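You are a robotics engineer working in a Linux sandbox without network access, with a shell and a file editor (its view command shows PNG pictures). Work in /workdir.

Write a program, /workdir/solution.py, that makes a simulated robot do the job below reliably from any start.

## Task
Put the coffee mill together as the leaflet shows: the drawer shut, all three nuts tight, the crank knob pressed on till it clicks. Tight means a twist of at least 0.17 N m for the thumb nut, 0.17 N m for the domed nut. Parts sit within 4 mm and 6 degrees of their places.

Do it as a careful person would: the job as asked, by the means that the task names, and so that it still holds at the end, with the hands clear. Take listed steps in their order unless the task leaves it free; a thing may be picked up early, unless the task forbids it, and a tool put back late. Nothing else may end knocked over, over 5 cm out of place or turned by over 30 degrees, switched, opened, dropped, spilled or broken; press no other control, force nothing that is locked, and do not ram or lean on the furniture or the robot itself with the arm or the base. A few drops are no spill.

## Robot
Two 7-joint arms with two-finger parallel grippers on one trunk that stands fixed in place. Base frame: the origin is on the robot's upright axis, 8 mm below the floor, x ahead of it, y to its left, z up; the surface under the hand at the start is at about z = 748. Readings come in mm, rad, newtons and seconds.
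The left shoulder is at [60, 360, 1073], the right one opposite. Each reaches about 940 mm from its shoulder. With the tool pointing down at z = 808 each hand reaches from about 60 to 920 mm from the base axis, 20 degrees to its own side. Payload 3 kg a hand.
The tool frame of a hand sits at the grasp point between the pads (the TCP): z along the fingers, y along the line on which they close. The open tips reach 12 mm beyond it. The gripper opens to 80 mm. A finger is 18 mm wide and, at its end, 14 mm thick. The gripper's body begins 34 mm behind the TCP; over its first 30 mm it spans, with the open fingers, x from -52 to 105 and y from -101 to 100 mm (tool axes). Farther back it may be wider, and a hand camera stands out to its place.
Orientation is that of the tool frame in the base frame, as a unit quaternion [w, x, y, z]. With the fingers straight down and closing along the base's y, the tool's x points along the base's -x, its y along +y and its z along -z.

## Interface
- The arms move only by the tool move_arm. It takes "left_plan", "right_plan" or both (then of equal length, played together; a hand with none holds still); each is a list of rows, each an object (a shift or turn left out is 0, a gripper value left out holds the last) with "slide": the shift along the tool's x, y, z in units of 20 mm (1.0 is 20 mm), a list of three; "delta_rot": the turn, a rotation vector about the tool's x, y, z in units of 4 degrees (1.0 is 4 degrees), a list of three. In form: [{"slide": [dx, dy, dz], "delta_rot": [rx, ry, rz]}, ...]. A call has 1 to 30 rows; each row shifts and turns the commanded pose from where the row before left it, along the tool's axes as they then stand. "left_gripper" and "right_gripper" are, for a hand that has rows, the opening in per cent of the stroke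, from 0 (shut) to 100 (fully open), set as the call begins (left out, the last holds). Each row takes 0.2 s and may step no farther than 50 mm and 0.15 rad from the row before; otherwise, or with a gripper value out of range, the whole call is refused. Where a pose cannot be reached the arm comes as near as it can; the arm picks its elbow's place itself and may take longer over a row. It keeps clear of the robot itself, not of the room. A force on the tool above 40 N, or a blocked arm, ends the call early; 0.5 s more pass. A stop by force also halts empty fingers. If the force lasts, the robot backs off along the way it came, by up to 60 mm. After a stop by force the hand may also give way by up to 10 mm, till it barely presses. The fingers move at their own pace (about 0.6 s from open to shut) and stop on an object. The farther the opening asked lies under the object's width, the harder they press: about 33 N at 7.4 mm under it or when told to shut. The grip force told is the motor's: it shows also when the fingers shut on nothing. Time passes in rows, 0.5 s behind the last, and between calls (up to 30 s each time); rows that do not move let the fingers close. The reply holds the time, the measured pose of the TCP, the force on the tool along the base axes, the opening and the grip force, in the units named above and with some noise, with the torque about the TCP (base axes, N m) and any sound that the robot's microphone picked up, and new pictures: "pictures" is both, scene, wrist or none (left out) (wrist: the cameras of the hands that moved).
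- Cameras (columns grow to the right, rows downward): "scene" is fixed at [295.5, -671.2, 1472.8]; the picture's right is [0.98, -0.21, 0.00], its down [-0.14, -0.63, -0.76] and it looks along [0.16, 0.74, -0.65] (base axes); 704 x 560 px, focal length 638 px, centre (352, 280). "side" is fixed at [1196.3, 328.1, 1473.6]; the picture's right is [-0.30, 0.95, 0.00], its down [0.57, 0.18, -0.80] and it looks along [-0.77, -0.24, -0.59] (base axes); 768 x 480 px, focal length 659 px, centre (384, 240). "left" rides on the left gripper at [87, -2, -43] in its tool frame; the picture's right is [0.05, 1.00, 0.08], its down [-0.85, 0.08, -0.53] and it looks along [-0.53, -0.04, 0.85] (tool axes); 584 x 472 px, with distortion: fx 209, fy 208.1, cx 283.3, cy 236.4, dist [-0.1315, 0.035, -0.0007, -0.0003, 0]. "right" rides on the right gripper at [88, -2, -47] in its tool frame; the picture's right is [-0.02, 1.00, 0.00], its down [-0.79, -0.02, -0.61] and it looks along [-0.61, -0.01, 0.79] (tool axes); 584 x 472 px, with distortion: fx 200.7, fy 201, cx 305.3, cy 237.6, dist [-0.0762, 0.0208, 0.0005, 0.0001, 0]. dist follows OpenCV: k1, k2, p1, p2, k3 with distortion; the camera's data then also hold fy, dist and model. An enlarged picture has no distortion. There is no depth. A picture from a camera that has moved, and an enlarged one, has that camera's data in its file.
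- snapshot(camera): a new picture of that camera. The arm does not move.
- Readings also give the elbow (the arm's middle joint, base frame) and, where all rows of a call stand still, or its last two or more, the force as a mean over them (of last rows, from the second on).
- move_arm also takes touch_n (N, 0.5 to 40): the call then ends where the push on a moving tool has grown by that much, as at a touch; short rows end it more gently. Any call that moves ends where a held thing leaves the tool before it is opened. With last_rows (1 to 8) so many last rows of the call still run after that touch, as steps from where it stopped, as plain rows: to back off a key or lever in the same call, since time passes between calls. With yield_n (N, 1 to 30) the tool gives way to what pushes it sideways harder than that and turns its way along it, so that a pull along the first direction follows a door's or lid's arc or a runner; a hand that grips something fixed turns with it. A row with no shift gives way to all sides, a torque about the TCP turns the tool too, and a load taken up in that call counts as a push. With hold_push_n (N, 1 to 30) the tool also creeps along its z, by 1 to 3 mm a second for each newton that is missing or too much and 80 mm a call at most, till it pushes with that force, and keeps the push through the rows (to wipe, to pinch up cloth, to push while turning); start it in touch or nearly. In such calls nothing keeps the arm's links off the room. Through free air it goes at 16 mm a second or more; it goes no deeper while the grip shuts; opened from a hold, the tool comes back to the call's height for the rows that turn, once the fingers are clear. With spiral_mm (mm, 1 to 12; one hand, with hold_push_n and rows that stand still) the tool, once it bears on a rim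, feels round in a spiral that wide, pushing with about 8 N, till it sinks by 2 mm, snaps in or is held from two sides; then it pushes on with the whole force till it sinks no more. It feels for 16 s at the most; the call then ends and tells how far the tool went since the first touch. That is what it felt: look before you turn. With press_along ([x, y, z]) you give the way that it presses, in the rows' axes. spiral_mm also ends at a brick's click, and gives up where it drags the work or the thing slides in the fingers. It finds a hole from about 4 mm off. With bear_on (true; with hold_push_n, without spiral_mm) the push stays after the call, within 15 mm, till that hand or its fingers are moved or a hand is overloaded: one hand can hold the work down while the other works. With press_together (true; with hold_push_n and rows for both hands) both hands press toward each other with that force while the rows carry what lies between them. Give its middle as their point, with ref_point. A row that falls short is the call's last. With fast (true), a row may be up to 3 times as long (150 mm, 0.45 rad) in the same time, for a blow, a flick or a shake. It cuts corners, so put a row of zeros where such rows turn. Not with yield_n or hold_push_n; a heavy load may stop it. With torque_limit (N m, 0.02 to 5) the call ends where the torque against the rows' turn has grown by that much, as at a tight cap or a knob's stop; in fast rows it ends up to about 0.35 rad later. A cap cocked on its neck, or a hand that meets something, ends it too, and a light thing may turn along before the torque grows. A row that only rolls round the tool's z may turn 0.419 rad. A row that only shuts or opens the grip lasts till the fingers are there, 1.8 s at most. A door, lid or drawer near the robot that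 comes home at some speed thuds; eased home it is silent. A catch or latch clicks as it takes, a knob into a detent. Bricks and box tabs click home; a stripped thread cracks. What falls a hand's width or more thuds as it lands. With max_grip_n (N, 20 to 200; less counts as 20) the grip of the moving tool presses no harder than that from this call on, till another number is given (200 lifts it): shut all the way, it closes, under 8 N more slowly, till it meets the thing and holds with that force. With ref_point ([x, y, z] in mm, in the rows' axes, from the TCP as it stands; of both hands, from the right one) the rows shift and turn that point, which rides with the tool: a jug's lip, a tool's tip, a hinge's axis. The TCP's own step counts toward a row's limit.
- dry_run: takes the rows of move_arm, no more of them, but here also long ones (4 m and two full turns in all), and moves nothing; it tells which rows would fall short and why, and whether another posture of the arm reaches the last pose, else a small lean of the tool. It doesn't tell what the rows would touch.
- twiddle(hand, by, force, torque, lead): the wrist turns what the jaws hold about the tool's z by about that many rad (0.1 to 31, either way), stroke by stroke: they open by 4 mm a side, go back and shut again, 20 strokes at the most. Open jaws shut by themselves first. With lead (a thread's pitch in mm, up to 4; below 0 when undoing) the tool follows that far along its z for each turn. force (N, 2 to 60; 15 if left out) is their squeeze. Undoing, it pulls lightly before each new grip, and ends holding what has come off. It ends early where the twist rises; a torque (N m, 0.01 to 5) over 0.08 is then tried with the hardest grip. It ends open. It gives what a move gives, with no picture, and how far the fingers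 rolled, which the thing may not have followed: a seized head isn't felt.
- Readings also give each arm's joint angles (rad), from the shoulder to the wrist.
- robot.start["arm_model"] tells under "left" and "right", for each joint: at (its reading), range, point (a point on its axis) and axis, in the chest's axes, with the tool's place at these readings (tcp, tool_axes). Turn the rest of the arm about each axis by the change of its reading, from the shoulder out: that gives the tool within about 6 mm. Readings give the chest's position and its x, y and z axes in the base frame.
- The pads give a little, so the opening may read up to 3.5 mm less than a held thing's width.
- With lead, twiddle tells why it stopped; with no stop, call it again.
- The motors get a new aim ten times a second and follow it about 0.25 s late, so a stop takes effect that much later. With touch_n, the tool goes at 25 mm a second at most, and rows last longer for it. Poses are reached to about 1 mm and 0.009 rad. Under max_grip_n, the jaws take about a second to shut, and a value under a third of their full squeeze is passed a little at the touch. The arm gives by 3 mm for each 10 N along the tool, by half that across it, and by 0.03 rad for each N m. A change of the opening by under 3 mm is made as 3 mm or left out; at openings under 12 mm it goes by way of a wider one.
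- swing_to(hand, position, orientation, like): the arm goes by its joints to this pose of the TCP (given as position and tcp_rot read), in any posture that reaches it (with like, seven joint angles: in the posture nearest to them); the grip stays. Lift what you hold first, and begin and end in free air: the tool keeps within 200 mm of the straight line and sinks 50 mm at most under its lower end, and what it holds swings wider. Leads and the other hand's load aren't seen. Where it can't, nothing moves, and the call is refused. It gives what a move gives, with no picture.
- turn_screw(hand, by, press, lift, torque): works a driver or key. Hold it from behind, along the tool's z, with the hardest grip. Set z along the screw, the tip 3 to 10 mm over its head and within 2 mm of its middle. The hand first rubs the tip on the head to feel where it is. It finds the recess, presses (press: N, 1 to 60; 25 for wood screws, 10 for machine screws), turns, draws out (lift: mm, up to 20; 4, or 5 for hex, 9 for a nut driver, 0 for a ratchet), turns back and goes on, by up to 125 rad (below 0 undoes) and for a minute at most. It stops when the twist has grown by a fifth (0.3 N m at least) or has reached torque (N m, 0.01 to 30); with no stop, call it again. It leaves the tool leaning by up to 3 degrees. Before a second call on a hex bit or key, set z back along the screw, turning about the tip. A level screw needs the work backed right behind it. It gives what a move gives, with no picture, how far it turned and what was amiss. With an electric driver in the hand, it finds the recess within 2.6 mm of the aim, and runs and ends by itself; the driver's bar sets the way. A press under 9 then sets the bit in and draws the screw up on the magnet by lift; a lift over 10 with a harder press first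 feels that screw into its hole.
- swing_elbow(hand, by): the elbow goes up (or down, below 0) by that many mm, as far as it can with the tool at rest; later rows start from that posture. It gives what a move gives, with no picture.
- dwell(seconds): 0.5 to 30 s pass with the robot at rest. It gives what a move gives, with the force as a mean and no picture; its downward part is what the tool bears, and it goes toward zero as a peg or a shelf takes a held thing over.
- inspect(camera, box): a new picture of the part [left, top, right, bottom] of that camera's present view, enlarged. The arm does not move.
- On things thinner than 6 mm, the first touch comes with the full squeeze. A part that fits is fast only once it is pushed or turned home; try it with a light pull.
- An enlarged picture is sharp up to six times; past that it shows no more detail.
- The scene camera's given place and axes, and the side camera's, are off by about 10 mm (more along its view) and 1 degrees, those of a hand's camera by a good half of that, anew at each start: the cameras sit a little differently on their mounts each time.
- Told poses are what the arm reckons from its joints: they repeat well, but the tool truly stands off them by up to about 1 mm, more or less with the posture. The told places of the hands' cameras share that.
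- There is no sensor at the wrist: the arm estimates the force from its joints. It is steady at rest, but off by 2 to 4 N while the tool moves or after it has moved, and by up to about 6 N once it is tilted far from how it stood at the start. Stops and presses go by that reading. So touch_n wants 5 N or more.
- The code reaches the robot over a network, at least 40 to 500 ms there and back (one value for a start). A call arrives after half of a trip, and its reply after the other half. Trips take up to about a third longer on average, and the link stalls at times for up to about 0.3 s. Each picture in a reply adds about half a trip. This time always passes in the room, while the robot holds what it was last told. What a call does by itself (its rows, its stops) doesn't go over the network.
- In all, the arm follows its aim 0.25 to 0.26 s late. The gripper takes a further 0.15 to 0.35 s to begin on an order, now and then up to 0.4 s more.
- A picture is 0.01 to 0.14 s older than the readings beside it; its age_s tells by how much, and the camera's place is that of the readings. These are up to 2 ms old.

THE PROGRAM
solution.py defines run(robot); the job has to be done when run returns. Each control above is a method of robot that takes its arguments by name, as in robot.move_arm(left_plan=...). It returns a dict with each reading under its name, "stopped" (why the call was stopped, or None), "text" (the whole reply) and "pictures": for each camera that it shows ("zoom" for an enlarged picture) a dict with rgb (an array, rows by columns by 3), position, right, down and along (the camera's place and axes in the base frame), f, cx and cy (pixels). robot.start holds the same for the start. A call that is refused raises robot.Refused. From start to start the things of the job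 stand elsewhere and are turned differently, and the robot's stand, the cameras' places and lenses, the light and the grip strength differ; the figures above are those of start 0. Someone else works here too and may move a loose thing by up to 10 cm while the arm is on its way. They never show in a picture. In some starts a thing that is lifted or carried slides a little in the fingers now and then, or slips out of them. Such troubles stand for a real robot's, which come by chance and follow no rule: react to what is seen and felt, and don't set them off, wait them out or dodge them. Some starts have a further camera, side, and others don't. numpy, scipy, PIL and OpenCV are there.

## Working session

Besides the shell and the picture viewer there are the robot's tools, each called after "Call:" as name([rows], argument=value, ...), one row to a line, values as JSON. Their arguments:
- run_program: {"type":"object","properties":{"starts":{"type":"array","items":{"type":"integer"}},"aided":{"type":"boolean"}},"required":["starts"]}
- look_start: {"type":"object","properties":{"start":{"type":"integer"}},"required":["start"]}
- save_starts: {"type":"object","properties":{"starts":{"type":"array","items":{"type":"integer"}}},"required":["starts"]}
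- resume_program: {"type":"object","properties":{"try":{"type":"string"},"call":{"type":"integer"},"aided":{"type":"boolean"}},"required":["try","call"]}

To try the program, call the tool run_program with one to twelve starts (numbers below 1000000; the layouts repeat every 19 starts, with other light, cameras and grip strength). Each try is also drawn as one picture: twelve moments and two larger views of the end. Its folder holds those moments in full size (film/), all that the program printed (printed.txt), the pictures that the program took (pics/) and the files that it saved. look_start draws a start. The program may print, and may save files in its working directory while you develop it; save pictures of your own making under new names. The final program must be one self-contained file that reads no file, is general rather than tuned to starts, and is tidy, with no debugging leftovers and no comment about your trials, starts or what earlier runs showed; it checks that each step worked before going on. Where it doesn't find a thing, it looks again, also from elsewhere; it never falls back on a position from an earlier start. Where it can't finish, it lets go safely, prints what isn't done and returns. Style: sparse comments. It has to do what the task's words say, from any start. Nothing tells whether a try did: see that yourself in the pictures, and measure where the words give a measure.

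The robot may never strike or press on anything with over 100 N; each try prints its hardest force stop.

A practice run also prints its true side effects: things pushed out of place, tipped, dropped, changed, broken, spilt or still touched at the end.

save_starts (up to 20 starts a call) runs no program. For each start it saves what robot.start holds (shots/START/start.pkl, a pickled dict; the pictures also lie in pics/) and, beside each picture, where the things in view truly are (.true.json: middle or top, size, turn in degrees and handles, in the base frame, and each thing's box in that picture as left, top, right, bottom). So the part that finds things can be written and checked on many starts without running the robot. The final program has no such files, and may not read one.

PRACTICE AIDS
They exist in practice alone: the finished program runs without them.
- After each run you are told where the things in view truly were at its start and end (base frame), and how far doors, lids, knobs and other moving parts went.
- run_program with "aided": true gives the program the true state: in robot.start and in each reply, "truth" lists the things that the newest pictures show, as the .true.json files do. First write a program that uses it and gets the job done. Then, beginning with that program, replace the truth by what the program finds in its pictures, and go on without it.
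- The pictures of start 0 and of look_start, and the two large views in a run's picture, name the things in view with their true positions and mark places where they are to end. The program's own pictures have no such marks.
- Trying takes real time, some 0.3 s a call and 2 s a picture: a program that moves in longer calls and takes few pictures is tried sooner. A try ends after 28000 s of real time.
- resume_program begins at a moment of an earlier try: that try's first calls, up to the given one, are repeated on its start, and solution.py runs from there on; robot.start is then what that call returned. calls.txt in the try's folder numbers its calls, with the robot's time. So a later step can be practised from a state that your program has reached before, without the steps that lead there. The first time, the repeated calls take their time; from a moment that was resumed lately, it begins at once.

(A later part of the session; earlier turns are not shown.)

```bash
cd /workdir && cat src/c_parts.py src/d_arm.py
```

```text
# ---------------------------------------------------------------- the mill (nominal mm; each start has its own scale)

CASE_TOP, CASE_FRONT, CASE_FLOOR, CASE_LEDGE = 95.0, 56.9, 11.6, 66.3
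STUD_X, STUD_SHOULDER, STUD_TOP = 59.1, 143.4, 162.0
SPINDLE_SHOULDER = 110.6
DRAWER_HALF, DRAWER_KNOB = 39.55, (0, -23.0, 23.8)
LID_KNOB_Y, CRANK_PIN_X, REST_TOP = 30.45, 85.9, 13.3


def segment(r, y, z, n=25):
    a = np.linspace(np.arcsin(y / r), np.pi - np.arcsin(y / r), n)
    return np.c_[r * np.cos(a), r * np.sin(a), np.full(n, z)]


def cog(z):
    a = np.radians(np.arange(4)[:, None] * 90 + 3.75 * np.array([2, 3, 6, 7, 9, 10, 14, 15, 17, 18, 21, 22])).ravel()
    r = np.tile([17.5, 19.0, 19.0, 17.5], 12)
    return np.c_[r * np.cos(a), r * np.sin(a), np.full(48, z)]


def square_hole():
    return block(-3.55, 3.55, -3.55, 3.55, 7.4, 7.52)


def case_mesh():
    def face(a, z0, z1, y):
        return np.array([[a, y, z1], [a, y, z0], [-a, y, z0], [-a, y, z1]])

    stud = lathe((5.24, CASE_TOP), (5.24, STUD_SHOULDER), (2.85, STUD_SHOULDER), (2.85, 160.5), (1.9, STUD_TOP), n=20)
    walls = loft([face(40.66, 11.42, 53.46, 48), face(40.66, 11.42, 53.46, -CASE_FRONT),
                  face(64.5, 11.41, 84.25, -CASE_FRONT), face(64.5, 11.41, 84.25, CASE_FRONT)])
    return (block(-73.8, 73.8, -CASE_LEDGE, CASE_LEDGE, 0.9, 11.4) + walls + holed_plate(72.2, 62.65, 23.4, 84.25, CASE_TOP)
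            + block(-23.85, 23.85, -CASE_FRONT - 0.1, -CASE_FRONT, 63.6, 76.6)
            + stud.moved(shift(STUD_X)) + stud.moved(shift(-STUD_X)))


def part_meshes():
    hole, rail = lathe((3.43, -0.02), (3.43, 7.27), n=24), block(-3.7, 3.7, -46, 46, 4, REST_TOP)
    return {
        'case': case_mesh(),
        'drawer': loft([oblong(-39.55, 39.55, 0, 101.1, 0), oblong(-39.55, 39.55, 0, 101.1, 40.1),
                        oblong(-35.58, 35.58, 0.1, 97.1, 40.1), oblong(-35.58, 35.58, 0.1, 97.1, 3.5)])
        + block(-45.17, 45.17, -7.8, 0.2, 0.7, 45.8)
        + lathe((4.1, 7.8), (4.1, 19.5), (9.55, 19.5), (9.55, 27.6), n=24).moved(shift(z=23.8) @ turn(EX, 90)),
        'ring': lathe((22.88, 0.2), (22.88, 21.4), (26.7, 21.4), (26.7, 31.8), (17.9, 31.8), (17.9, 0.2), closed=True),
        'spindle': lathe((2.4, 0), (2.4, 7.3), (15.3, 7.3), (15.3, 13.5), (6.5, 41.3), (4.73, 41.3), (4.73, SPINDLE_SHOULDER), n=24)
        + block(-3.15, 3.15, -3.15, 3.15, SPINDLE_SHOULDER, 128.6) + lathe((2.83, 128.6), (2.83, 138.5), (1.85, 140), n=20),
        'hopper': lathe((30.47, 0.5), (30.47, 13.5), (49.5, 38.45), (49.5, 47.5), (46.6, 47.5), (46.6, 39.5),
                        (25.86, 11.2), (27.2, 10.6), (27.2, 0.5), closed=True, n=60),
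        'bridge': block(-70.45, 70.45, -10.4, 10.4, 0, 7.25) + lathe((5.2, -0.02), (5.2, 7.27), n=24)
        + hole.moved(shift(STUD_X)) + hole.moved(shift(-STUD_X)),
        'thumb nut': lathe((7.5, 0), (7.5, 2.9), (11.8, 2.9), (11.8, 12), (9.5, 12.65), (4, 12.65), (3.2, 11.88))
        + lathe((3.2, 11), (3.2, 11.9)),
        'lid': loft([segment(45.55, 12.35, 0), segment(45.55, 12.35, 6.05)])
        + loft([segment(50.8, 11.6, 6.05), segment(50.8, 11.6, 8.45)])
        + lathe((4.66, 8.45), (4.66, 11.3), (6.65, 13.3), (6.65, 22.3), (5.15, 23.8), n=24).moved(shift(y=LID_KNOB_Y)),
        'sleeve': lathe((8.6, 0), (8.6, 12.65), (5.5, 12.65), (5.2, 0), closed=True),
        'setting ring': loft([cog(0), cog(7.5)]) + square_hole(),
        'crank': block(-10.32, 10.32, -10.32, 10.32, 0, 10.6) + block(-3.62, 3.62, -3.62, 3.62, -0.02, 10.62)
        + block(10.32, 93.3, -6.55, 6.55, 0.9, 6.4)
        + lathe((3.8, 6.4), (3.8, 23.7), (2.8, 24.7), n=20).moved(shift(CRANK_PIN_X)),
        'domed nut': lathe((7.47, 0), (7.47, 3.15), (10.9, 3.15), (10.9, 12.25), (7.5, 12.65), (7.5, 15.15),
                           (3.65, 18.55)),
        'knob': lathe((4.6, 12), (4.6, 0), (10.43, 0), (10.43, 17.73))
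        + lathe((10.5, 17.73), (15.07, 23.7), (15.07, 34.2), (12.7, 37.55), (6.2, 39.9)),
        'rest': block(-66.5, 66.5, -47, 47, 0, 4) + rail.moved(shift(40.5)) + rail.moved(shift(-40.5)),
        'holder': block(-28.6, 28.6, -28.6, 28.6, 0, 5) + lathe((22.9, 5), (22.9, 22.7), (16.5, 22.7), (16.5, 10.5)),
    }


def leaflet_meshes(width):
    """The lower rim of the leaning leaflet, by which it is found, and the room that it takes up."""
    a = width / 2
    bars = block(-a, a, 0, 2, 0, 1), block(-a, 2 - a, 2, 130, 0, 1), block(a - 2, a, 2, 130, 0, 1)
    solid = loft([oblong(-a - 10, a + 10, 0, 0.95 * a, 0), oblong(-a - 10, a + 10, 0.93 * a, 0.95 * a, 1.29 * a)])
    return [bar.moved(turn(EX, 54)) for bar in bars], solid


ROUND = 24
TURNS = {'case': 1, 'drawer': 1, 'spindle': 4, 'bridge': 2, 'lid': 1, 'setting ring': 4, 'crank': 1,
         'rest': 2, 'holder': 4}
# the ways in which a part can lie, other than upright
TIPPED = {
    'drawer': [turn(EY, 90), turn(EY, -90), turn(EX, 183.2), turn(EX, -90)],
    'ring': [turn(EY, 79.8), turn(EY, 180)],
    'spindle': [turn(EY, 95.7)],
    'hopper': [turn(EY, 63.4), turn(EY, 180)],
    'bridge': [turn(EX, 90)],
    'thumb nut': [turn(EY, 90), turn(EY, 180)],
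    'lid': [*(turn(EX, tilt) for tilt in (132, -134.5, 180, 83)), *(turn(unit([-0.3, y, 0]), 150.5) for y in (-0.39, 0.39))],
    'sleeve': [turn(EY, 90)],
    'setting ring': [turn(EY, 90)],
    'crank': [turn(EX, 90), turn(EX, -90), turn(EY, 190.2)],
    'domed nut': [turn(EY, 90), turn(EY, 139)],
    'knob': [turn(EY, tilt) for tilt in (78.9, 99, 125, 180)],
    'holder': [turn(EY, 180)],
}
# the ranges of log(red / green), log(green / blue) and log(brightness)
BRASS, STEEL = ((-0.1, 0.7, 3.3), (0.55, 3.0, 5.1)), ((-0.2, -0.15, 4.0), (0.3, 0.42, 5.5))
IRON, WOOD = ((-0.5, -0.25, 2.0), (0.35, 0.45, 3.8)), ((0.05, 0.15, 3.5), (0.55, 1.2, 5.3))
STUFF = {'ring': STEEL, 'spindle': STEEL, 'sleeve': STEEL, 'bridge': IRON, 'crank': IRON, 'lid': BRASS, 'thumb nut': BRASS,
         'setting ring': BRASS, 'domed nut': BRASS, 'hopper': ((0.6, -0.3, 2.8), (2.2, 1.6, 4.5))}
# where a part that lies on a wrong side can be pinched: x, y, z, its width there and the yaw of the pads
WAISTS = {'drawer': [(*DRAWER_KNOB, 18.6, -90)], 'ring': [(0, 0, 25.0, 53.0, 0)], 'hopper': [(0, 0, 7.0, 60.6, 0)],
          'thumb nut': [(0, 0, 6.0, 23.0, 0)], 'sleeve': [(0, 0, 6.3, 16.6, 0)], 'setting ring': [(0, 0, 3.7, 37.3, 0)],
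          'domed nut': [(0, 0, 7.7, 21.4, 0)], 'knob': [(0, 0, 9.0, 20.5, 0)],
          'crank': [(70, 0, 3.6, 13.1, 0), (CRANK_PIN_X, 0, 20.0, 7.2, 90), (CRANK_PIN_X, 0, 20.0, 7.2, -90)]}
# the heights at which a fallen part may come to lie in or on another thing
PERCHES = {'case': CASE_TOP, 'drawer': 3.5, 'lid': 8.45, 'rest': 4.0}
LOOK_ALIKE = {'thumb nut': 'domed nut', 'domed nut': 'thumb nut'}

# seat: the part's pose on the case; depth: its way in from the first contact; release: how far short of the seat the
# hand lets it go; slack: how far short it may come to rest; play: how far it may be turned while feeling for its way in
Fitting = namedtuple('Fitting', 'kind seat depth release slack play host', defaults=(0.0, 2.2, 0.0, None))
LEAFLET = [
    Fitting('drawer', shift(0, -CASE_FRONT, CASE_FLOOR), 101.0, release=59.0, slack=82.0),
    Fitting('ring', shift(z=74.5), 20.5),
    Fitting('spindle', shift(z=54.2), 52.0),
    Fitting('hopper', shift(z=CASE_TOP), 10.4),
    Fitting('bridge', shift(z=STUD_SHOULDER), 50.5, release=8.0, play=1.0, host='spindle'),
    Fitting('thumb nut', shift(STUD_X, 0, 150.8), 11.7, slack=8.8),
    Fitting('thumb nut', shift(-STUD_X, 0, 150.8), 11.7, slack=8.8),
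    Fitting('lid', shift(z=136.4), 14.0),
    Fitting('lid', shift(z=136.4) @ turn(EZ, 180), 14.0),
    Fitting('sleeve', shift(z=150.8), 43.2, host='spindle'),
    Fitting('setting ring', shift(z=164.8), 29.2, play=7.0, host='spindle'),
    Fitting('crank', shift(z=172.2), 21.8, play=7.0, host='spindle'),
    Fitting('domed nut', shift(z=182.8), 11.2, slack=8.8, host='spindle'),
    Fitting('knob', shift(CRANK_PIN_X, 0, 180.1), 16.8, slack=10.0, host='crank'),
]

# G: the tool's pose in the part's frame; exact: whether the part can be fitted from this grip
Grip = namedtuple('Grip', 'G width cost exact')
DOWN = pose(R=np.diag([-1.0, 1.0, -1.0]))
AT_DRAWER_KNOB = pose(DRAWER_KNOB) @ turn(EZ, -90) @ turn(EY, 41) @ DOWN @ shift(-3, 0, -6.5)


def slant(grip):
    return angle(-grip.G[:3, 2], EZ)


def pinches(kind, scale):
    return [Grip(pose(np.array(point) * scale) @ turn(EZ, side) @ turn(EY, pitch) @ turn(EZ, yaw) @ DOWN @ shift(aside, 0, -7.5),
                 width * scale, 0.0, False) for *point, width, side in WAISTS.get(kind, [])
            for pitch in range(20, 91 if point[0] == CRANK_PIN_X else 166, 5) for yaw in (0, 180) for aside in (-3.5, 3.5)]


def part_grips(scale):
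    def grips(point, width, yaws=(0,), exact=15, roll=0, cost=0.0, pitches=(0, -15, 15, -26, 26, -36, 36, -45, 45)):
        return [Grip(pose(np.array(point) * scale) @ turn(EX, roll) @ turn(EZ, yaw) @ turn(EY, pitch) @ DOWN,
                     width * scale, cost, abs(pitch) <= exact) for pitch in pitches for yaw in yaws]

    both, round_about, never = (0, 180), range(0, 360, 30), -1
    return {
        'case': [g for y in (-42.5, 42.5) for g in grips((0, y, 88), 41.3, both, pitches=(0,))],
        'drawer': [g for x in (-37.57, 37.57) for g in grips((x, 18, 40), 3.5, (90,), 20, pitches=(-20,))
                   + grips((x, 40, 38), 3.5, (90, -90), never)] + grips((0, 99.1, 38), 3.5, both, never, cost=2.0),
        'ring': grips((0, 0, 35.5), 52.6),
        'spindle': grips((0, 0, 123), 6.4, exact=26) + grips((-7.6, 0, 96), 9.2, exact=51, pitches=(-51,))
        + [g for x in (-1, 1) for g in grips((4 * x, 0, 58), 9.0, exact=never, pitches=(96 * x, 76 * x))],
        'hopper': grips((0, 44.8, 35.5), 4.6, both, roll=-33),
        'bridge': grips((0, 0, 14.5), 20.7, exact=0),
        'thumb nut': grips((0, 0, 15), 22),
        'lid': grips((0, LID_KNOB_Y, 24.5), 12, round_about),
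        'sleeve': grips((0, 0, 14.2), 16),
        'setting ring': grips((0, 0, 13.6), 37.3, (0, 30, 60), 0),
        'crank': grips((0, 0, 14.5), 20.6, both, 0) + grips((35, 0, 14), 13.1, both, never, cost=1.0)
        + grips((CRANK_PIN_X, 0, 21), 6, round_about, never, cost=3.0),
        'domed nut': grips((0, 0, 15.5), 21),
        'knob': grips((0, 0, 31), 29.3, pitches=(0, -15, 15)) + grips((-2.5, 0, 31.5), 29.3, exact=42, pitches=(-42,))
        + [g for x in (-1, 1) for g in grips((3 * x, 0, 29.5), 29.3, exact=never, pitches=(79 * x, 59 * x, 99 * x))]
        + grips((0, 7, 20), 39.3, both, never, -90, 2.0, (0,)),
    }


# ---------------------------------------------------------------- arms

TIP, SPAN = 12.0, 712.0
STILL = {'slide': [0.0, 0.0, 0.0]}
WRIST_BOX = np.array([[-70, 88, -120, 120, -70, 62]])
FOREARM_BOX = np.array([[-300, 0, -120, 120, -58, 58]])


class Trouble(Exception):
    """A step did not work; the things named with it may no longer be where they were."""

    def __init__(self, message, *things):
        super().__init__(message)
        self.things = things


def hand_boxes(width):
    """The hand as boxes (x0, x1, y0, y1, z0, z1) in the tool frame."""
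    w = width / 2
    finger = np.array([[-5.5, 5.5, w, w + 13.8, 9, TIP], [-8.8, 8.8, w, w + 14.2, -5, 9.5],
                       [-9.5, 9.5, w + 7, w + 22, -12, -5], [-10, 10, w + 12, w + 29, -19, -12],
                       [-10.5, 10.5, w + 15, w + 36, -35, -19]])
    other = finger[:, [0, 1, 3, 2, 4, 5]] * [1, 1, -1, -1, 1, 1]
    body = [[-21, 21, -102, 102, -56, -34], [-27, 27, -103, 103, -76, -56], [-33, 33, -112, 112, -130, -76],
            [-53, -20, -19, 19, -90, -36], [70, 110, -20, 18, -82, -38], [30, 80, -9, 7, -104, -62],
            [-62, 62, -85, 85, -165, -110], [-55, 55, -55, 55, -260, -165]]
    return np.vstack([finger, other, body])


def pads_mesh(width):
    def face(y):
        half = np.array([[5.4, y, 12.25], [7.7, y, 10.9], [8.77, y, 8.5], [8.77, y, -5.2]])
        return np.vstack([half, half[::-1] * [-1, 1, 1]])

    pad = loft([face(width / 2), face(width / 2 + 9.45)])
    return pad + pad.moved(turn(EZ, 180))


def hand_mesh(width):
    """What the hand hides from its own camera, with a little to spare."""
    w = width / 2 - 0.25
    finger = (loft([oblong(-11, 11, w + 9, w + 42, -36), oblong(-11, 11, w + 10, w + 39, -24),
                    oblong(-9.5, 9.5, w + 7, w + 17, -5)]) + block(-9.2, 9.2, w, w + 15, -5.8, 11))
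    return finger + finger.moved(turn(EZ, 180)) + block(-19, 22, -104, 104, -100, -32.5)


def tool_pose(p, yaw, lean=(0.0, 0.0, 0.0)):
    return pose(p, rot(lean)) @ turn(EZ, yaw) @ DOWN


def lean_and_yaw(T):
    down = -T[:3, 2]
    lean = unit(np.cross(EZ, down)) * np.radians(angle(EZ, down))
    return lean, yaw_of(pose(R=rot(-lean)) @ T @ DOWN)


def drawn_back(T, way):
    """The tool's pose moved upward in the plane of the pads."""
    return pose(way * unit(EZ - T[2, 1] * T[:3, 1])) @ T


def between(A, B, step, step_turn=0.13):
    """Poses along the straight way from A (left out) to B."""
    d, r = B[:3, 3] - A[:3, 3], rotvec(B[:3, :3] @ A[:3, :3].T)
    n = int(max(1, np.ceil(norm(d) / step), np.ceil(norm(r) / step_turn)))
    return [pose(A[:3, 3] + d * t, rot(r * t) @ A[:3, :3]) for t in np.arange(1, n + 1) / n]


class Arm:
    def __init__(self, robot, side):
        self.robot, self.side = robot, side
        self.sign = 1 if side == 'left' else -1
        model = robot.start['arm_model'][side]
        self.chest = pose(robot.start['chest position'], np.array(robot.start['chest axes']).T)
        self.q_at, self.limits = np.array(model['at']), np.array(model['range'])
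        self.pivots, self.axes = np.array(model['point']), unit(np.array(model['axis']))
        self.tool_at = pose(model['tcp'], np.array(model['tool_axes']).T)
        self.shoulder = apply(self.chest, self.pivots[0])
        # what the told poses are off by: in base axes, in the tool's and in the camera's
        self.drift = self.offset = self.mount = np.eye(4)
        self.read(robot.start)
        self.aim = self.T
        self.lens = robot.start['pictures'].get(side) or robot.snapshot(camera=side)['pictures'][side]
        self.bracket = inv(self.T) @ camera_pose(self.lens)
        self.load = self.grip = self.hold = self.bias = None

    def read(self, reply):
        w, x, y, z = reply[self.side + '_tcp_rot']
        self.told = pose(reply[self.side + '_position'], Rotation.from_quat([x, y, z, w]).as_matrix())
        self.q = np.array(reply[self.side + '_joint angles'])
        self.elbow = np.array(reply[self.side + '_elbow'])
        self.force = np.array(reply[self.side + '_ft_force'])  #DEV
        self.torque = np.array(reply[self.side + '_torque'])  #DEV
        self.width = reply[self.side + '_grip_width']
        self.squeeze = reply[self.side + '_finger_force']
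        self.stopped, self.text = reply['stopped'], reply['text']
        trace_reply(self, reply)  #DEV

    @property
    def T(self):
        return self.drift @ self.told @ self.offset

    @property
    def camera(self):
        """The camera's pose in the tool frame."""
        return inv(self.offset) @ self.bracket @ self.mount

    def chain(self, q):
        T, pivots, axes = self.chest, [], []
        for pivot, axis, a in zip(self.pivots, self.axes, q - self.q_at):
            pivots.append(apply(T, pivot))
            axes.append(T[:3, :3] @ axis)
            R = rot(axis * a)
            T = T @ pose(pivot - R @ pivot, R)
        return T @ self.tool_at, np.array(pivots), np.array(axes)

    def bearing(self, p):
        return np.degrees(np.arctan2(p[1] - self.shoulder[1], p[0] - self.shoulder[0]))

    def easy_yaw(self, p):
        """The hand's yaw at p with the last joint in the middle of its range."""
        return self.bearing(p) + self.sign * np.degrees(self.limits[6].mean())

    def twist(self, T):
        return wrap(lean_and_yaw(T)[1] - self.easy_yaw(apply(T, [0, 0, -200])))

    def wrist(self, T):
        """The wrist's frame with the tool at T: x toward the hand, z as the tool's."""
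        flange, z = apply(T, [0, 0, -207]), T[:3, 2]
        y = unit(np.cross(z, (flange - self.shoulder) * [1, 1, 0]))
        return pose(flange, np.c_[np.cross(y, z), y, z]) @ shift(-88)

    def bulk(self, T, opening):
        """The hand, the wrist and the forearm, as (boxes, pose)."""
        wrist = self.wrist(T)
        back = self.shoulder - wrist[:3, 3]
        bend = np.arccos(np.clip((393 ** 2 + back @ back - 327 ** 2) / (2 * 393 * norm(back)), -1, 1))
        rise = 90 - angle(back, EZ) + np.degrees(bend)
        forearm = pose(wrist[:3, 3]) @ turn(EZ, self.bearing(wrist[:3, 3])) @ turn(EY, rise)
        return [(hand_boxes(opening), T), (WRIST_BOX, wrist), (FOREARM_BOX, forearm)]

    def strain(self, T):
        """How awkward it is to hold the tool at T; infinite where it is plainly out of reach."""
        flange = apply(T, [0, 0, -207]) - self.shoulder
        ahead = flange * [1, 1, 0]
        wrist = flange - 88 * unit(ahead - (ahead @ T[:3, 2]) * T[:3, 2])
        span, twist, lean = norm(wrist), abs(self.twist(T)), angle(-T[:3, 2], EZ)
        if not 235 < span < SPAN or norm(wrist[:2]) < 200 or twist > 140 or lean > 53:
            return np.inf
        return (twist / 100) ** 4 + ((span - 460) / 215) ** 8 + lean / 8

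    def drawn_in(self, T, spare=5.0):
        """T moved level toward the shoulder as far as the arm needs to reach it."""
        wrist = self.wrist(T)[:3, 3] - self.shoulder
        excess = norm(wrist[:2]) - np.sqrt(max((SPAN - spare) ** 2 - wrist[2] ** 2, 0))
        return pose(-max(excess, 0) * unit(wrist * [1, 1, 0])) @ T

    def posture(self, T):
        """Joint angles, elbow up and well inside their ranges, that reach T; None if there are none."""
        q = np.array([-self.sign * np.radians(self.bearing(T[:3, 3])), 0.4, 0, 1.9, 0, 0.85,
                      self.limits[6].mean() + self.sign * np.radians(self.twist(T))])
        ease = np.array([1, 1, 0.25, 1, 1, 1, 1])
        for _ in range(25):
            at, pivots, axes = self.chain(q)
            error = np.r_[(T[:3, 3] - at[:3, 3]) / 300, cv2.Rodrigues(T[:3, :3] @ at[:3, :3].T)[0].ravel()]
            if norm(error) < 3e-3:
                spare = np.minimum(q - self.limits[:, 0], self.limits[:, 1] - q)
                return q if (spare > [0.15, 0.1, 0.15, 0.12, 0.2, 0.2, 0.3]).all() and q[3] > 0.65 else None
            J = np.vstack([np.cross(axes, at[:3, 3] - pivots).T / 300, axes.T]) * ease
            step = ease * (J.T @ np.linalg.solve(J @ J.T + 2e-3 * np.eye(6), error))
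            q = q + step * min(1.0, 0.5 / np.abs(step).max())
        return None

    def arc(self, A, B, step):
        """Poses from A to B that go round the arm's column and keep the last joint inside its range."""
        def state(T):
            yaw = self.easy_yaw(apply(T, [0, 0, -200])) + self.twist(T)
            return np.r_[self.bearing(T[:3, 3]), norm((T[:3, 3] - self.shoulder)[:2]), T[2, 3], yaw, lean_and_yaw(T)[0]]

        a, b = state(A), state(B)
        way = np.hypot(norm((b - a)[1:3]), np.radians(b[0] - a[0]) * max(a[1], b[1]))
        n = int(max(way / step, (abs(b[3] - a[3]) + np.degrees(norm((b - a)[4:]))) / 7.5)) + 1
        column = shift(*self.shoulder[:2])
        return [tool_pose(apply(column @ turn(EZ, s[0]), [s[1], 0, s[2]]), s[3], s[4:])
                for s in np.linspace(a, b, n + 1)[1:]]

    def rows(self, rows, grip=None, **options):
        if grip is not None:
            options[self.side + '_gripper'] = float(np.clip(grip / 0.8, 0, 100))
        self.read(self.robot.move_arm(**{self.side + '_plan': rows}, **options))

    def follow(self, poses, rest=1, **options):
        """Moves through the poses; tells whether it got to the end without a stop."""
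        rows = []
        for T in poses:
            step = self.offset @ inv(self.aim) @ T @ inv(self.offset)
            step[:3, 3] = step[:3, 3].round(1)  # the robot takes shifts in tenths of a millimetre
            rows.append({'slide': (step[:3, 3] / 20).tolist(), 'delta_rot': (np.degrees(rotvec(step)) / 4).tolist()})
            self.aim = pose((self.aim @ inv(self.offset) @ step @ self.offset)[:3, 3], T)
        rows += [STILL] * rest
        for k in range(0, len(rows), 30):
            self.rows(rows[k:k + 30], **options)
            if self.stopped or 'out of reach' in self.text:
                self.aim = self.T
                return False
        return True

    def go(self, poses, **options):
        """Moves through free air."""
        if not self.follow(poses, **options) and (self.stopped or self.miss(poses[-1])[0] > 3):
            raise Trouble(f'the {self.side} arm stopped: {self.stopped or "out of reach"}')

    def move(self, T, step=30.0, **options):
        self.go(between(self.aim, T, step), **options)

    def miss(self, T):
        return norm(T[:3, 3] - self.T[:3, 3]), np.degrees(norm(rotvec(inv(T) @ self.T)))

    def home_in(self, T, within=0.35, point=(0, 0, 0), tries=4):
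        """Small corrections in free air, till a point that rides with the tool is where T puts it."""
        for k in range(tries):
            error = apply(T, point) - apply(self.T, point)
            if norm(error * [1, 1, 0.5]) < within and self.miss(T)[1] < 0.6:
                break
            self.aim = pose(error * (0.3 if k else 0.0)) @ self.T
            self.move(T)

    def touch(self, T, force=8.0, step=1.0):
        """Moves toward T; tells whether it met something on the way."""
        return not self.follow(between(self.aim, T, step), touch_n=force)

    def fingers(self, width):
        self.rows([STILL] * 2, grip=width, max_grip_n=200)

    def holds_load(self):
        return max(self.grip.width - 5, 0.4 * self.grip.width) < self.width < self.grip.width + 10

    def raise_elbow(self):
        aside = (self.elbow - self.shoulder) @ self.wrist(self.T)[:3, 1]
        if abs(aside) > 110:
            try:
                self.read(self.robot.swing_elbow(hand=self.side, by=250))
            except self.robot.Refused:
                return
            print('  elbow', self.side, round(aside), round((self.elbow - self.shoulder) @ self.wrist(self.T)[:3, 1]), self.q, self.miss(self.aim))  #DEV
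            self.aim = self.T

    def tangled(self):
        return np.abs(self.q[[2, 4]]).max() > 2.0 or np.minimum(self.q - self.limits[:, 0], self.limits[:, 1] - self.q).min() < 0.06

    def swing(self, T):
        """Goes by the joints to T, into the usual posture."""
        told = inv(self.drift) @ T @ inv(self.offset)
        orientation = np.roll(Rotation.from_matrix(told[:3, :3]).as_quat(), 1)
        self.read(self.robot.swing_to(hand=self.side, position=told[:3, 3].tolist(), orientation=orientation.tolist(),
                                      like=self.posture(T).tolist()))
        self.aim = self.T

    def look(self, points):
        """An enlarged picture from the hand's camera that takes in the points."""
        lens = self.lens
        size = np.array(lens['rgb'].shape[1::-1])
        X = apply(inv(self.T @ self.camera), points)
        X = np.c_[np.clip(X[:, :2] / np.maximum(X[:, 2:], 1.0), -1.6, 1.6), np.ones(len(X))]
        K = np.array([[lens['f'], 0, lens['cx']], [0, lens.get('fy', lens['f']), lens['cy']], [0, 0, 1]])
        pixels = cv2.projectPoints(X, np.zeros(3), np.zeros(3), K, np.array(lens.get('dist', [0.0] * 5), float))[0][:, 0]
        lo, hi = np.clip([pixels.min(0), pixels.max(0)], 0, size)
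        half = size / 2 * np.clip(((hi - lo) / size).max(), 1 / 6, 1)
        middle = np.clip((lo + hi) / 2, half, size - half)
        box = [int(round(v)) for v in (*(middle - half), *(middle + half))]
        reply = self.robot.inspect(camera=self.side, box=box)
        trace_picture(self, reply)  #DEV
        return self.view(reply['pictures']['zoom'], self.told, self.width)

    def view(self, picture, told, width):
        view = View(picture, [(hand_mesh(width), self.drift @ told @ self.offset)])
        view.T, view.source = self.drift @ view.T @ self.mount, (picture, told, width)
        return view
```

```bash
cd /workdir && cat src/e_bench.py src/g_site.py
```

```text
# ---------------------------------------------------------------- what stands where

class Thing:
    def __init__(self, kind, mesh, T):
        self.kind, self.mesh, self.T = kind, mesh, T
        self.seated = False
        self.guesses = []  # where on the case it may have come to rest
        self.leeway = 0.0  # grows each time that it is missed and then found in the same place

    @property
    def solid(self):
        return self.mesh, self.T

    @property
    def middle(self):
        return self.corners().mean(0)

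    @property
    def size(self):
        return norm(np.ptp(self.mesh.V, axis=0))

    def corners(self, margin=0.0):
        return apply(self.T, self.mesh.corners(margin))

    def cloud(self):
        return apply(self.T, self.mesh.cloud())

    def encloses(self, points):
        p = apply(inv(self.T), points)
        return ((p > self.mesh.V.min(0) - 0.5) & (p < self.mesh.V.max(0) + 0.5)).all(1)

    def near(self, T, within=12.0):
        return norm(apply(self.T - T, self.mesh.corners()), axis=1).max() < within

    def tipped(self):
        return self.kind != 'spindle' and angle(self.T[:3, 2], EZ) > (130 if self.kind == 'knob' else 40)

    def turns(self):
        n = TURNS.get(self.kind, ROUND)
        return [turn(EZ, 360 * k / n) for k in range(n)]


def box_gap(boxes, T, points, most=30.0):
    """The least distance of the points from boxes that stand at T."""
    lo, hi = boxes[:, ::2], boxes[:, 1::2]
    p = (points - T[:3, 3]) @ T[:3, :3]
    p = p[((p > lo.min(0) - most) & (p < hi.max(0) + most)).all(1)]
    for a, b in zip(lo, hi):
        near = p[(p[:, 2] > a[2] - most) & (p[:, 2] < b[2] + most)]
        if len(near):
            most = min(most, norm(np.maximum(np.maximum(a - near, near - b), 0), axis=1).min())
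    return most


def box_floors(boxes, T):
    return T[2, 3] + np.minimum(boxes[:, ::2] * T[2, :3], boxes[:, 1::2] * T[2, :3]).sum(1)


# T: the part's pose, turned the way round that suits the grip; opening: of the fingers as they come or go
Hold = namedtuple('Hold', 'cost arm grip T opening')


class Bench:
    """The things on the table, and the ways for a hand to get at them."""

    def __init__(self, robot):
        self.robot = robot
        self.arms = [Arm(robot, 'left'), Arm(robot, 'right')]
        self.table, self.middle, self.things, self.lost = 742.0, 110.0, [], []
        self.case = self.goal = self.ground = None
        self.roomy = self.closed = False
        self.posts = []  # the bearings from which a hand has set out to stop the crank
        self.set_scale(1.0)

    @property
    def site(self):
        return self.case.T if self.goal is None else self.goal

    def set_scale(self, scale):
        self.scale, self.grips = scale, part_grips(scale)
        self.meshes = {kind: mesh.scaled(scale) for kind, mesh in part_meshes().items()}
        for thing in self.things:
            thing.mesh = self.meshes.get(thing.kind, thing.mesh)

    def sized(self, T):
        return pose(T[:3, 3] * self.scale, T)

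    def on_case(self, T):
        return self.case.T @ self.sized(T)

    def part(self, kind):
        return next(t for t in self.things if t.kind == kind)

    def loose(self):
        return [t for t in self.things if t.kind in self.grips and t not in self.mill()]

    def mill(self):
        return [self.case, *(t for t in self.things if t.seated)]

    def mill_mesh(self):
        return sum((t.mesh.moved(inv(self.case.T) @ t.T) for t in self.mill()[1:]), self.case.mesh)

    def shift_mill(self, T):
        move = T @ inv(self.case.T)
        for thing in self.mill():
            thing.T = move @ thing.T

    def cloud(self, *but):
        return np.vstack([np.zeros((0, 3))] + [t.cloud() for t in self.things if t not in but])

    def solids(self, near, *but):
        return [t.solid for t in self.things if t not in but and norm(t.middle - near) < 220]

    def room(self, arm, T, opening, cloud):
        """The gap between the arm, with its tool at T, and all else; the fingertips may come right down to the table."""
        gap = 30.0
        for boxes, at in arm.bulk(T, opening):
            floors = box_floors(boxes, at) - self.table
            tips = (boxes[:, 4] > -13) & (floors > 0.3)
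            gap = box_gap(boxes, at, cloud, min(gap, floors[~tips].min()))
        return gap

    def other(self, arm):
        return self.arms[arm is self.arms[0]]

    def berth(self, arm, p):
        """Where a hand waits while the other works at p; None if there is no such place near the table."""
        bearings = np.radians(np.arange(0, 61, 10)) * arm.sign
        places = arm.shoulder + np.c_[320 * np.cos(bearings), 320 * np.sin(bearings), 0 * bearings + 70]
        places = places[(np.abs(places[:, 1] - self.middle) < 660) | (bearings == 0)]
        gaps = np.minimum(norm((places - p)[:, :2], axis=1), 420)
        return tool_pose(places[gaps.argmax()], 0) if gaps.max() > 320 else None

    def reaches(self, arm, T):
        return self.berth(self.other(arm), T[:3, 3]) is not None and arm.posture(T) is not None

    def holds(self, thing, T, grips=None, arms=None, cloud=None):
        """For each arm and grip, the best way to have the hand on the thing when it stands at T."""
        cloud = self.cloud(thing) if cloud is None else cloud
        cloud = cloud[norm((cloud - T[:3, 3])[:, :2], axis=1) < 420]
        poses = [T @ S for S in thing.turns()]
        for grip in grips or (pinches(thing.kind, self.scale) if thing.tipped() else self.grips[thing.kind]):
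            tools = np.array(poses) @ grip.G
            downward = np.flatnonzero((tools[:, 2, 2] < -0.6) & (np.abs(tools[:, 2, 1]) < 0.7))
            for arm in arms or self.arms:
                best = None
                for strain, k in sorted((arm.strain(tools[k]) + 6 * abs(tools[k, 2, 1]), k) for k in downward):
                    if strain + grip.cost + 1 >= (best.cost if best else np.inf):
                        break
                    gap, spare = self.finger_room(arm, tools[k], grip.width, cloud)
                    cost = strain + grip.cost + 12 / np.clip(gap, 0.1, 12) + 14 / spare - 1
                    if gap > 2 and (not best or cost < best.cost) and all(self.reaches(arm, shift(z=h) @ tools[k])
                                                                          for h in (0, 110)):
                        best = Hold(cost, arm, grip, poses[k], grip.width + spare)
                if best:
                    yield best

    def finger_room(self, arm, tool, width, cloud):
        """The gap round the hand on its way to a grip, and how much wider than the grip the fingers may be."""
        for spare in (14.0, 7.0):
            low = self.room(arm, tool, width + spare, cloud)
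            gap = min(self.room(arm, drawn_back(tool, h), width + spare, cloud) for h in (4, 25)) if low > 0.8 else 0.0
            if gap > 4.5:
                break
        return gap, spare

    def travel(self, arm, T, opening=None):
        other = self.other(arm)
        berth = self.berth(other, T[:3, 3])
        if berth is None:
            raise Trouble('the hands would come too near each other')
        aside = other.sign * (other.T[1, 3] - berth[1, 3]) > -10 and norm((other.T[:3, 3] - other.shoulder)[:2]) < 345
        if not aside or other.T[2, 3] < berth[2, 3] - 10:
            self.fly(other, berth)
        self.fly(arm, T, opening)

    def fly(self, arm, T, opening=None):
        """Up, across above everything in the way, and down to T."""
        cloud = self.cloud(arm.load)
        width = max(arm.width, opening or 0)
        load, pace = (arm.load.mesh.box(), 0.55) if arm.load else (None, 1.0)

        def gap(P):
            hand = min(self.room(arm, P, width, cloud), box_gap(hand_boxes(0)[:10], P, cloud), P[2, 3] - TIP - self.table)
            if not arm.load:
                return hand
            return min(hand, box_gap(load, P @ arm.hold, cloud), box_floors(load, P @ arm.hold)[0] - self.table + 8)

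        start = arm.aim = arm.T
        for height in np.arange(min(start[2, 3], T[2, 3], self.table + 460), self.table + 480, 20):
            a, b = (arm.drawn_in(shift(z=height - P[2, 3]) @ P) if height > P[2, 3] else P for P in (start, T))
            across = arm.arc(a, b, 36 * pace)
            if all(gap(P) > 20 for P in [a, b, *across]):
                break
        rise = [*between(start, a, 25 * pace), a] if a is not start else []
        sink = [b, *between(b, T, 18)] if b is not T else []
        arm.go(rise + across + sink, grip=opening)
        if T[2, 3] > self.table + 200:
            arm.raise_elbow()
        if T[2, 3] > self.table + 350 and arm.tangled():
            arm.swing(T)

    def park(self):
        for arm in sorted(self.arms, key=lambda arm: arm.T[2, 3]):
            berth = self.berth(arm, self.other(arm).shoulder)
            if arm.miss(berth)[0] > 10:
                self.fly(arm, berth)

    def refit(self, thing, views, prior, reach, T=None, axes=None):
        T = thing.T if T is None else T
        return fit(thing.mesh, T, views, prior, reach, self.solids(apply(T, thing.mesh.corners().mean(0)), thing), axes)


# ---------------------------------------------------------------- making room

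class Planner(Handler):
    def post(self, site, bearing, out=0.0):
        """The tool's pose where its shut fingers stand in the crank's way."""
        return pose(site[:3, 3]) @ turn(EZ, bearing) @ self.sized(shift(88 + out, 0, 184)) @ turn(EY, 45) @ DOWN @ turn(EZ, 180)

    def teams(self, site, crank_yaw):
        """Ways for one arm to turn the domed nut while the other stops the crank, as (cost, arm, the other's bearing)."""
        nut = apply(site, [0, 0, 200 * self.scale])
        for arm in self.arms:
            other = self.other(arm)
            for aside in np.arange(-45, 31, 7.5):
                bearing = other.bearing(nut) + 180 + aside * other.sign
                tools = [(arm, tool_pose(nut + z * EZ, bearing + yaw)) for z, yaw in ((0, -45), (0, 45), (90, 0))]
                tools += [(other, self.post(site, bearing, out)) for out in (0, 70)]
                cost = sum(a.strain(T) for a, T in tools) / 3 + abs(aside + 25) / 20
                if cost < np.inf and abs(wrap(bearing - crank_yaw)) > 25 and all(a.posture(T) is not None for a, T in tools):
                    folded_wrist = max(abs(other.posture(self.post(site, bearing))[4]) - 1.4, 0)
                    yield cost + 4 * folded_wrist, arm, bearing

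    def boxed_in(self, thing, site):
        """Whether the mill, at the site or a little nearer, will keep the hands from the thing when its turn comes."""
        count = max(k for k, f in enumerate(LEAFLET) if f.kind == thing.kind)
        nearer = pose(6 * unit((thing.middle - site[:3, 3]) * [1, 1, 0]) + 2 * EZ) @ site
        return not any(self.holds(thing, thing.T, cloud=self.grown(nearer, count)))

    def suits(self, site, staying):
        return (self.pushers(site, staying) and any(self.teams(site, yaw_of(site)))
                and all(any(self.places(self.part(f.kind), f, site, self.grown(site, k))) for k, f in enumerate(LEAFLET))
                and (site is self.case.T or self.case_hold(site)))

    def case_hold(self, site):
        """The best hold in which the case can be slid to the site."""
        cloud = self.cloud(self.case, *(t for t in self.loose() if t.kind != 'spindle'))
        holds = []
        for hold in self.holds(self.case, self.case.T, cloud=cloud):
            tools = [T @ hold.grip.G for T in between(self.case.T, site, 30, 0.25)]
            cost = hold.cost + max(map(hold.arm.strain, tools))
            if cost < np.inf and all(self.room(hold.arm, T, hold.opening, cloud) > 14 and self.reaches(hold.arm, T) for T in tools):
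                holds.append(hold._replace(cost=cost))
        return min(holds, key=lambda hold: hold.cost, default=None)

    def sites(self, strict):
        """Poses of the case in which the mill might be built, those with the least shifting about first."""
        things = [t for t in self.things if t not in self.mill()]
        clouds = [t.cloud()[::len(t.cloud()) // (600 if t.kind == 'leaflet' else 120) + 1] for t in things]
        points, owner = np.vstack(clouds), np.repeat(np.arange(len(things)), list(map(len, clouds)))
        kinds = np.array([t.kind for t in things])
        stuck = [t for t in self.loose() if not any(self.holds(t, t.T, cloud=self.grown(self.case.T, 2 * (t.kind == 'spindle'))))
                 and any(self.holds(t, t.T, cloud=self.cloud(*self.mill(), *self.loose())))]
        movable = [t in self.loose() and t not in stuck for t in things]
        bother = np.where(movable, 1.0 + 8 * (kinds == 'spindle') + (kinds == 'drawer'), 100.0)
        shoulders = np.array([arm.shoulder[:2] for arm in self.arms])
        in_reach = np.array([norm(shoulders - t.middle[:2], axis=1) < 800 for t in things])
        direct = [hold for hold in self.picks(self.part('drawer')) if hold.grip.exact]
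        entry, sites = self.sized(short_of(LEAFLET[0], 110)), []
        for x, y, yaw in np.mgrid[-160:161:20, -160:161:20, -165:166:15].reshape(3, -1).T:
            site = shift(x, y) @ self.case.T @ turn(EZ, yaw) if x or y or yaw else self.case.T
            spans = norm(shoulders - site[:2, 3], axis=1)
            swept, before = self.claimed(site, points, 13)
            moved = ~in_reach[:, spans < 750].any(1) & movable
            moved[owner[swept | before & (kinds[owner] != 'drawer')]] = True
            moved[kinds == 'drawer'] |= all(hold.arm.strain(site @ entry @ hold.grip.G) == np.inf for hold in direct)
            cost = bother[moved].sum() + ((spans.min() - 540) / 170) ** 8
            cost += (site is not self.case.T) * (1.2 + np.hypot(x, y) / 150 + abs(yaw) / 150)
            if cost < 100 and (x == y == 0 or cv2.pointPolygonTest(self.ground, site[:2, 3], True) > 80):
                sites.append((cost, site, ~moved & (kinds != 'drawer')))
        given = []
        for cost, site, stays in sorted(sites, key=lambda s: s[0]):
            if (all(norm(apply(site - T, self.case.mesh.corners()), axis=1).max() > 35 for T in given)
                    and not any(self.boxed_in(t, site) for t in stuck if strict) and self.suits(site, points[stays[owner]])):
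                print('site', round(cost, 1), ps(site), 'from', ps(self.case.T))  #DEV
                given.append(site)
                yield site

    def choose_site(self):
        tried = []
        for strict in (True, False):
            for site in islice(self.sites(strict), 6):
                tried.append((Rehearsal(self).steps_done(site), site))
                if tried[-1][0] == len(LEAFLET):
                    return site
        if not tried:
            raise Trouble('found no room to build the mill in')
        return max(tried, key=lambda t: t[0])[1]

    def slide_case(self, site, hold):
        self.unload()
        self.take(self.case, hold, 9)
        start = self.case.T
        hold.arm.go([shift(z=9) @ T @ inv(hold.arm.hold) for T in between(start, site, 7, 0.06)])
        self.set_down(hold._replace(T=site))
        self.case.T = start
        self.shift_mill(site)
        self.find_again(self.case)
        if not self.case.near(site):
            raise Trouble('the case is not yet where it was to go')

    def move_in(self, site):
        """Puts aside what is in the way or could not be reached later, and slides the case to its site."""
        self.goal, hold = site, site is not self.case.T and self.case_hold(site)
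        for thing in sorted(self.loose(), key=lambda t: -t.middle[2]):
            if self.in_the_way(thing, thing.cloud(), 11).any() or self.boxed_in(thing, site) and self.picks(thing):
                self.put_aside(thing, self.get_at(thing))
        if hold:
            self.slide_case(site, hold)
        self.goal, self.roomy = None, True

    def make_room(self):
        self.move_in(self.choose_site())


class Rehearsal(Planner):
    """Goes through the job on a copy of the model, with the robot at rest."""

    def __init__(self, planner):
        vars(self).update(vars(planner))
        self.things, self.arms = list(map(copy, self.things)), list(map(copy, self.arms))
        self.case = self.part('case')
        for arm in self.arms:
            arm.load = None

    def take(self, thing, hold, lift=0.0):
        pass

    def carry(self, thing, pick, place):
        tipped, thing.T = thing.tipped(), place.T
        if tipped:
            self.topple(thing)

    def topple(self, thing):
        thing.T = shift(*thing.middle[:2]) @ self.lies(thing)[0][0]
        return True

    def shove(self, thing):
        return False

    def slide_case(self, site, hold):
        self.shift_mill(site)

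    def steps_done(self, site):
        try:
            self.move_in(site)
            for fitting in LEAFLET[len(self.mill()) - 1:]:
                thing, self.closed = self.next_part(fitting), fitting.kind != 'drawer'
                self.fetch(thing, fitting)
                thing.T, thing.seated = self.on_case(fitting.seat), True
        except Trouble as trouble:  #DEV
            print('  rehearsal:', trouble)  #DEV
        except Trouble:
            pass
        return len(self.mill()) - 1
```

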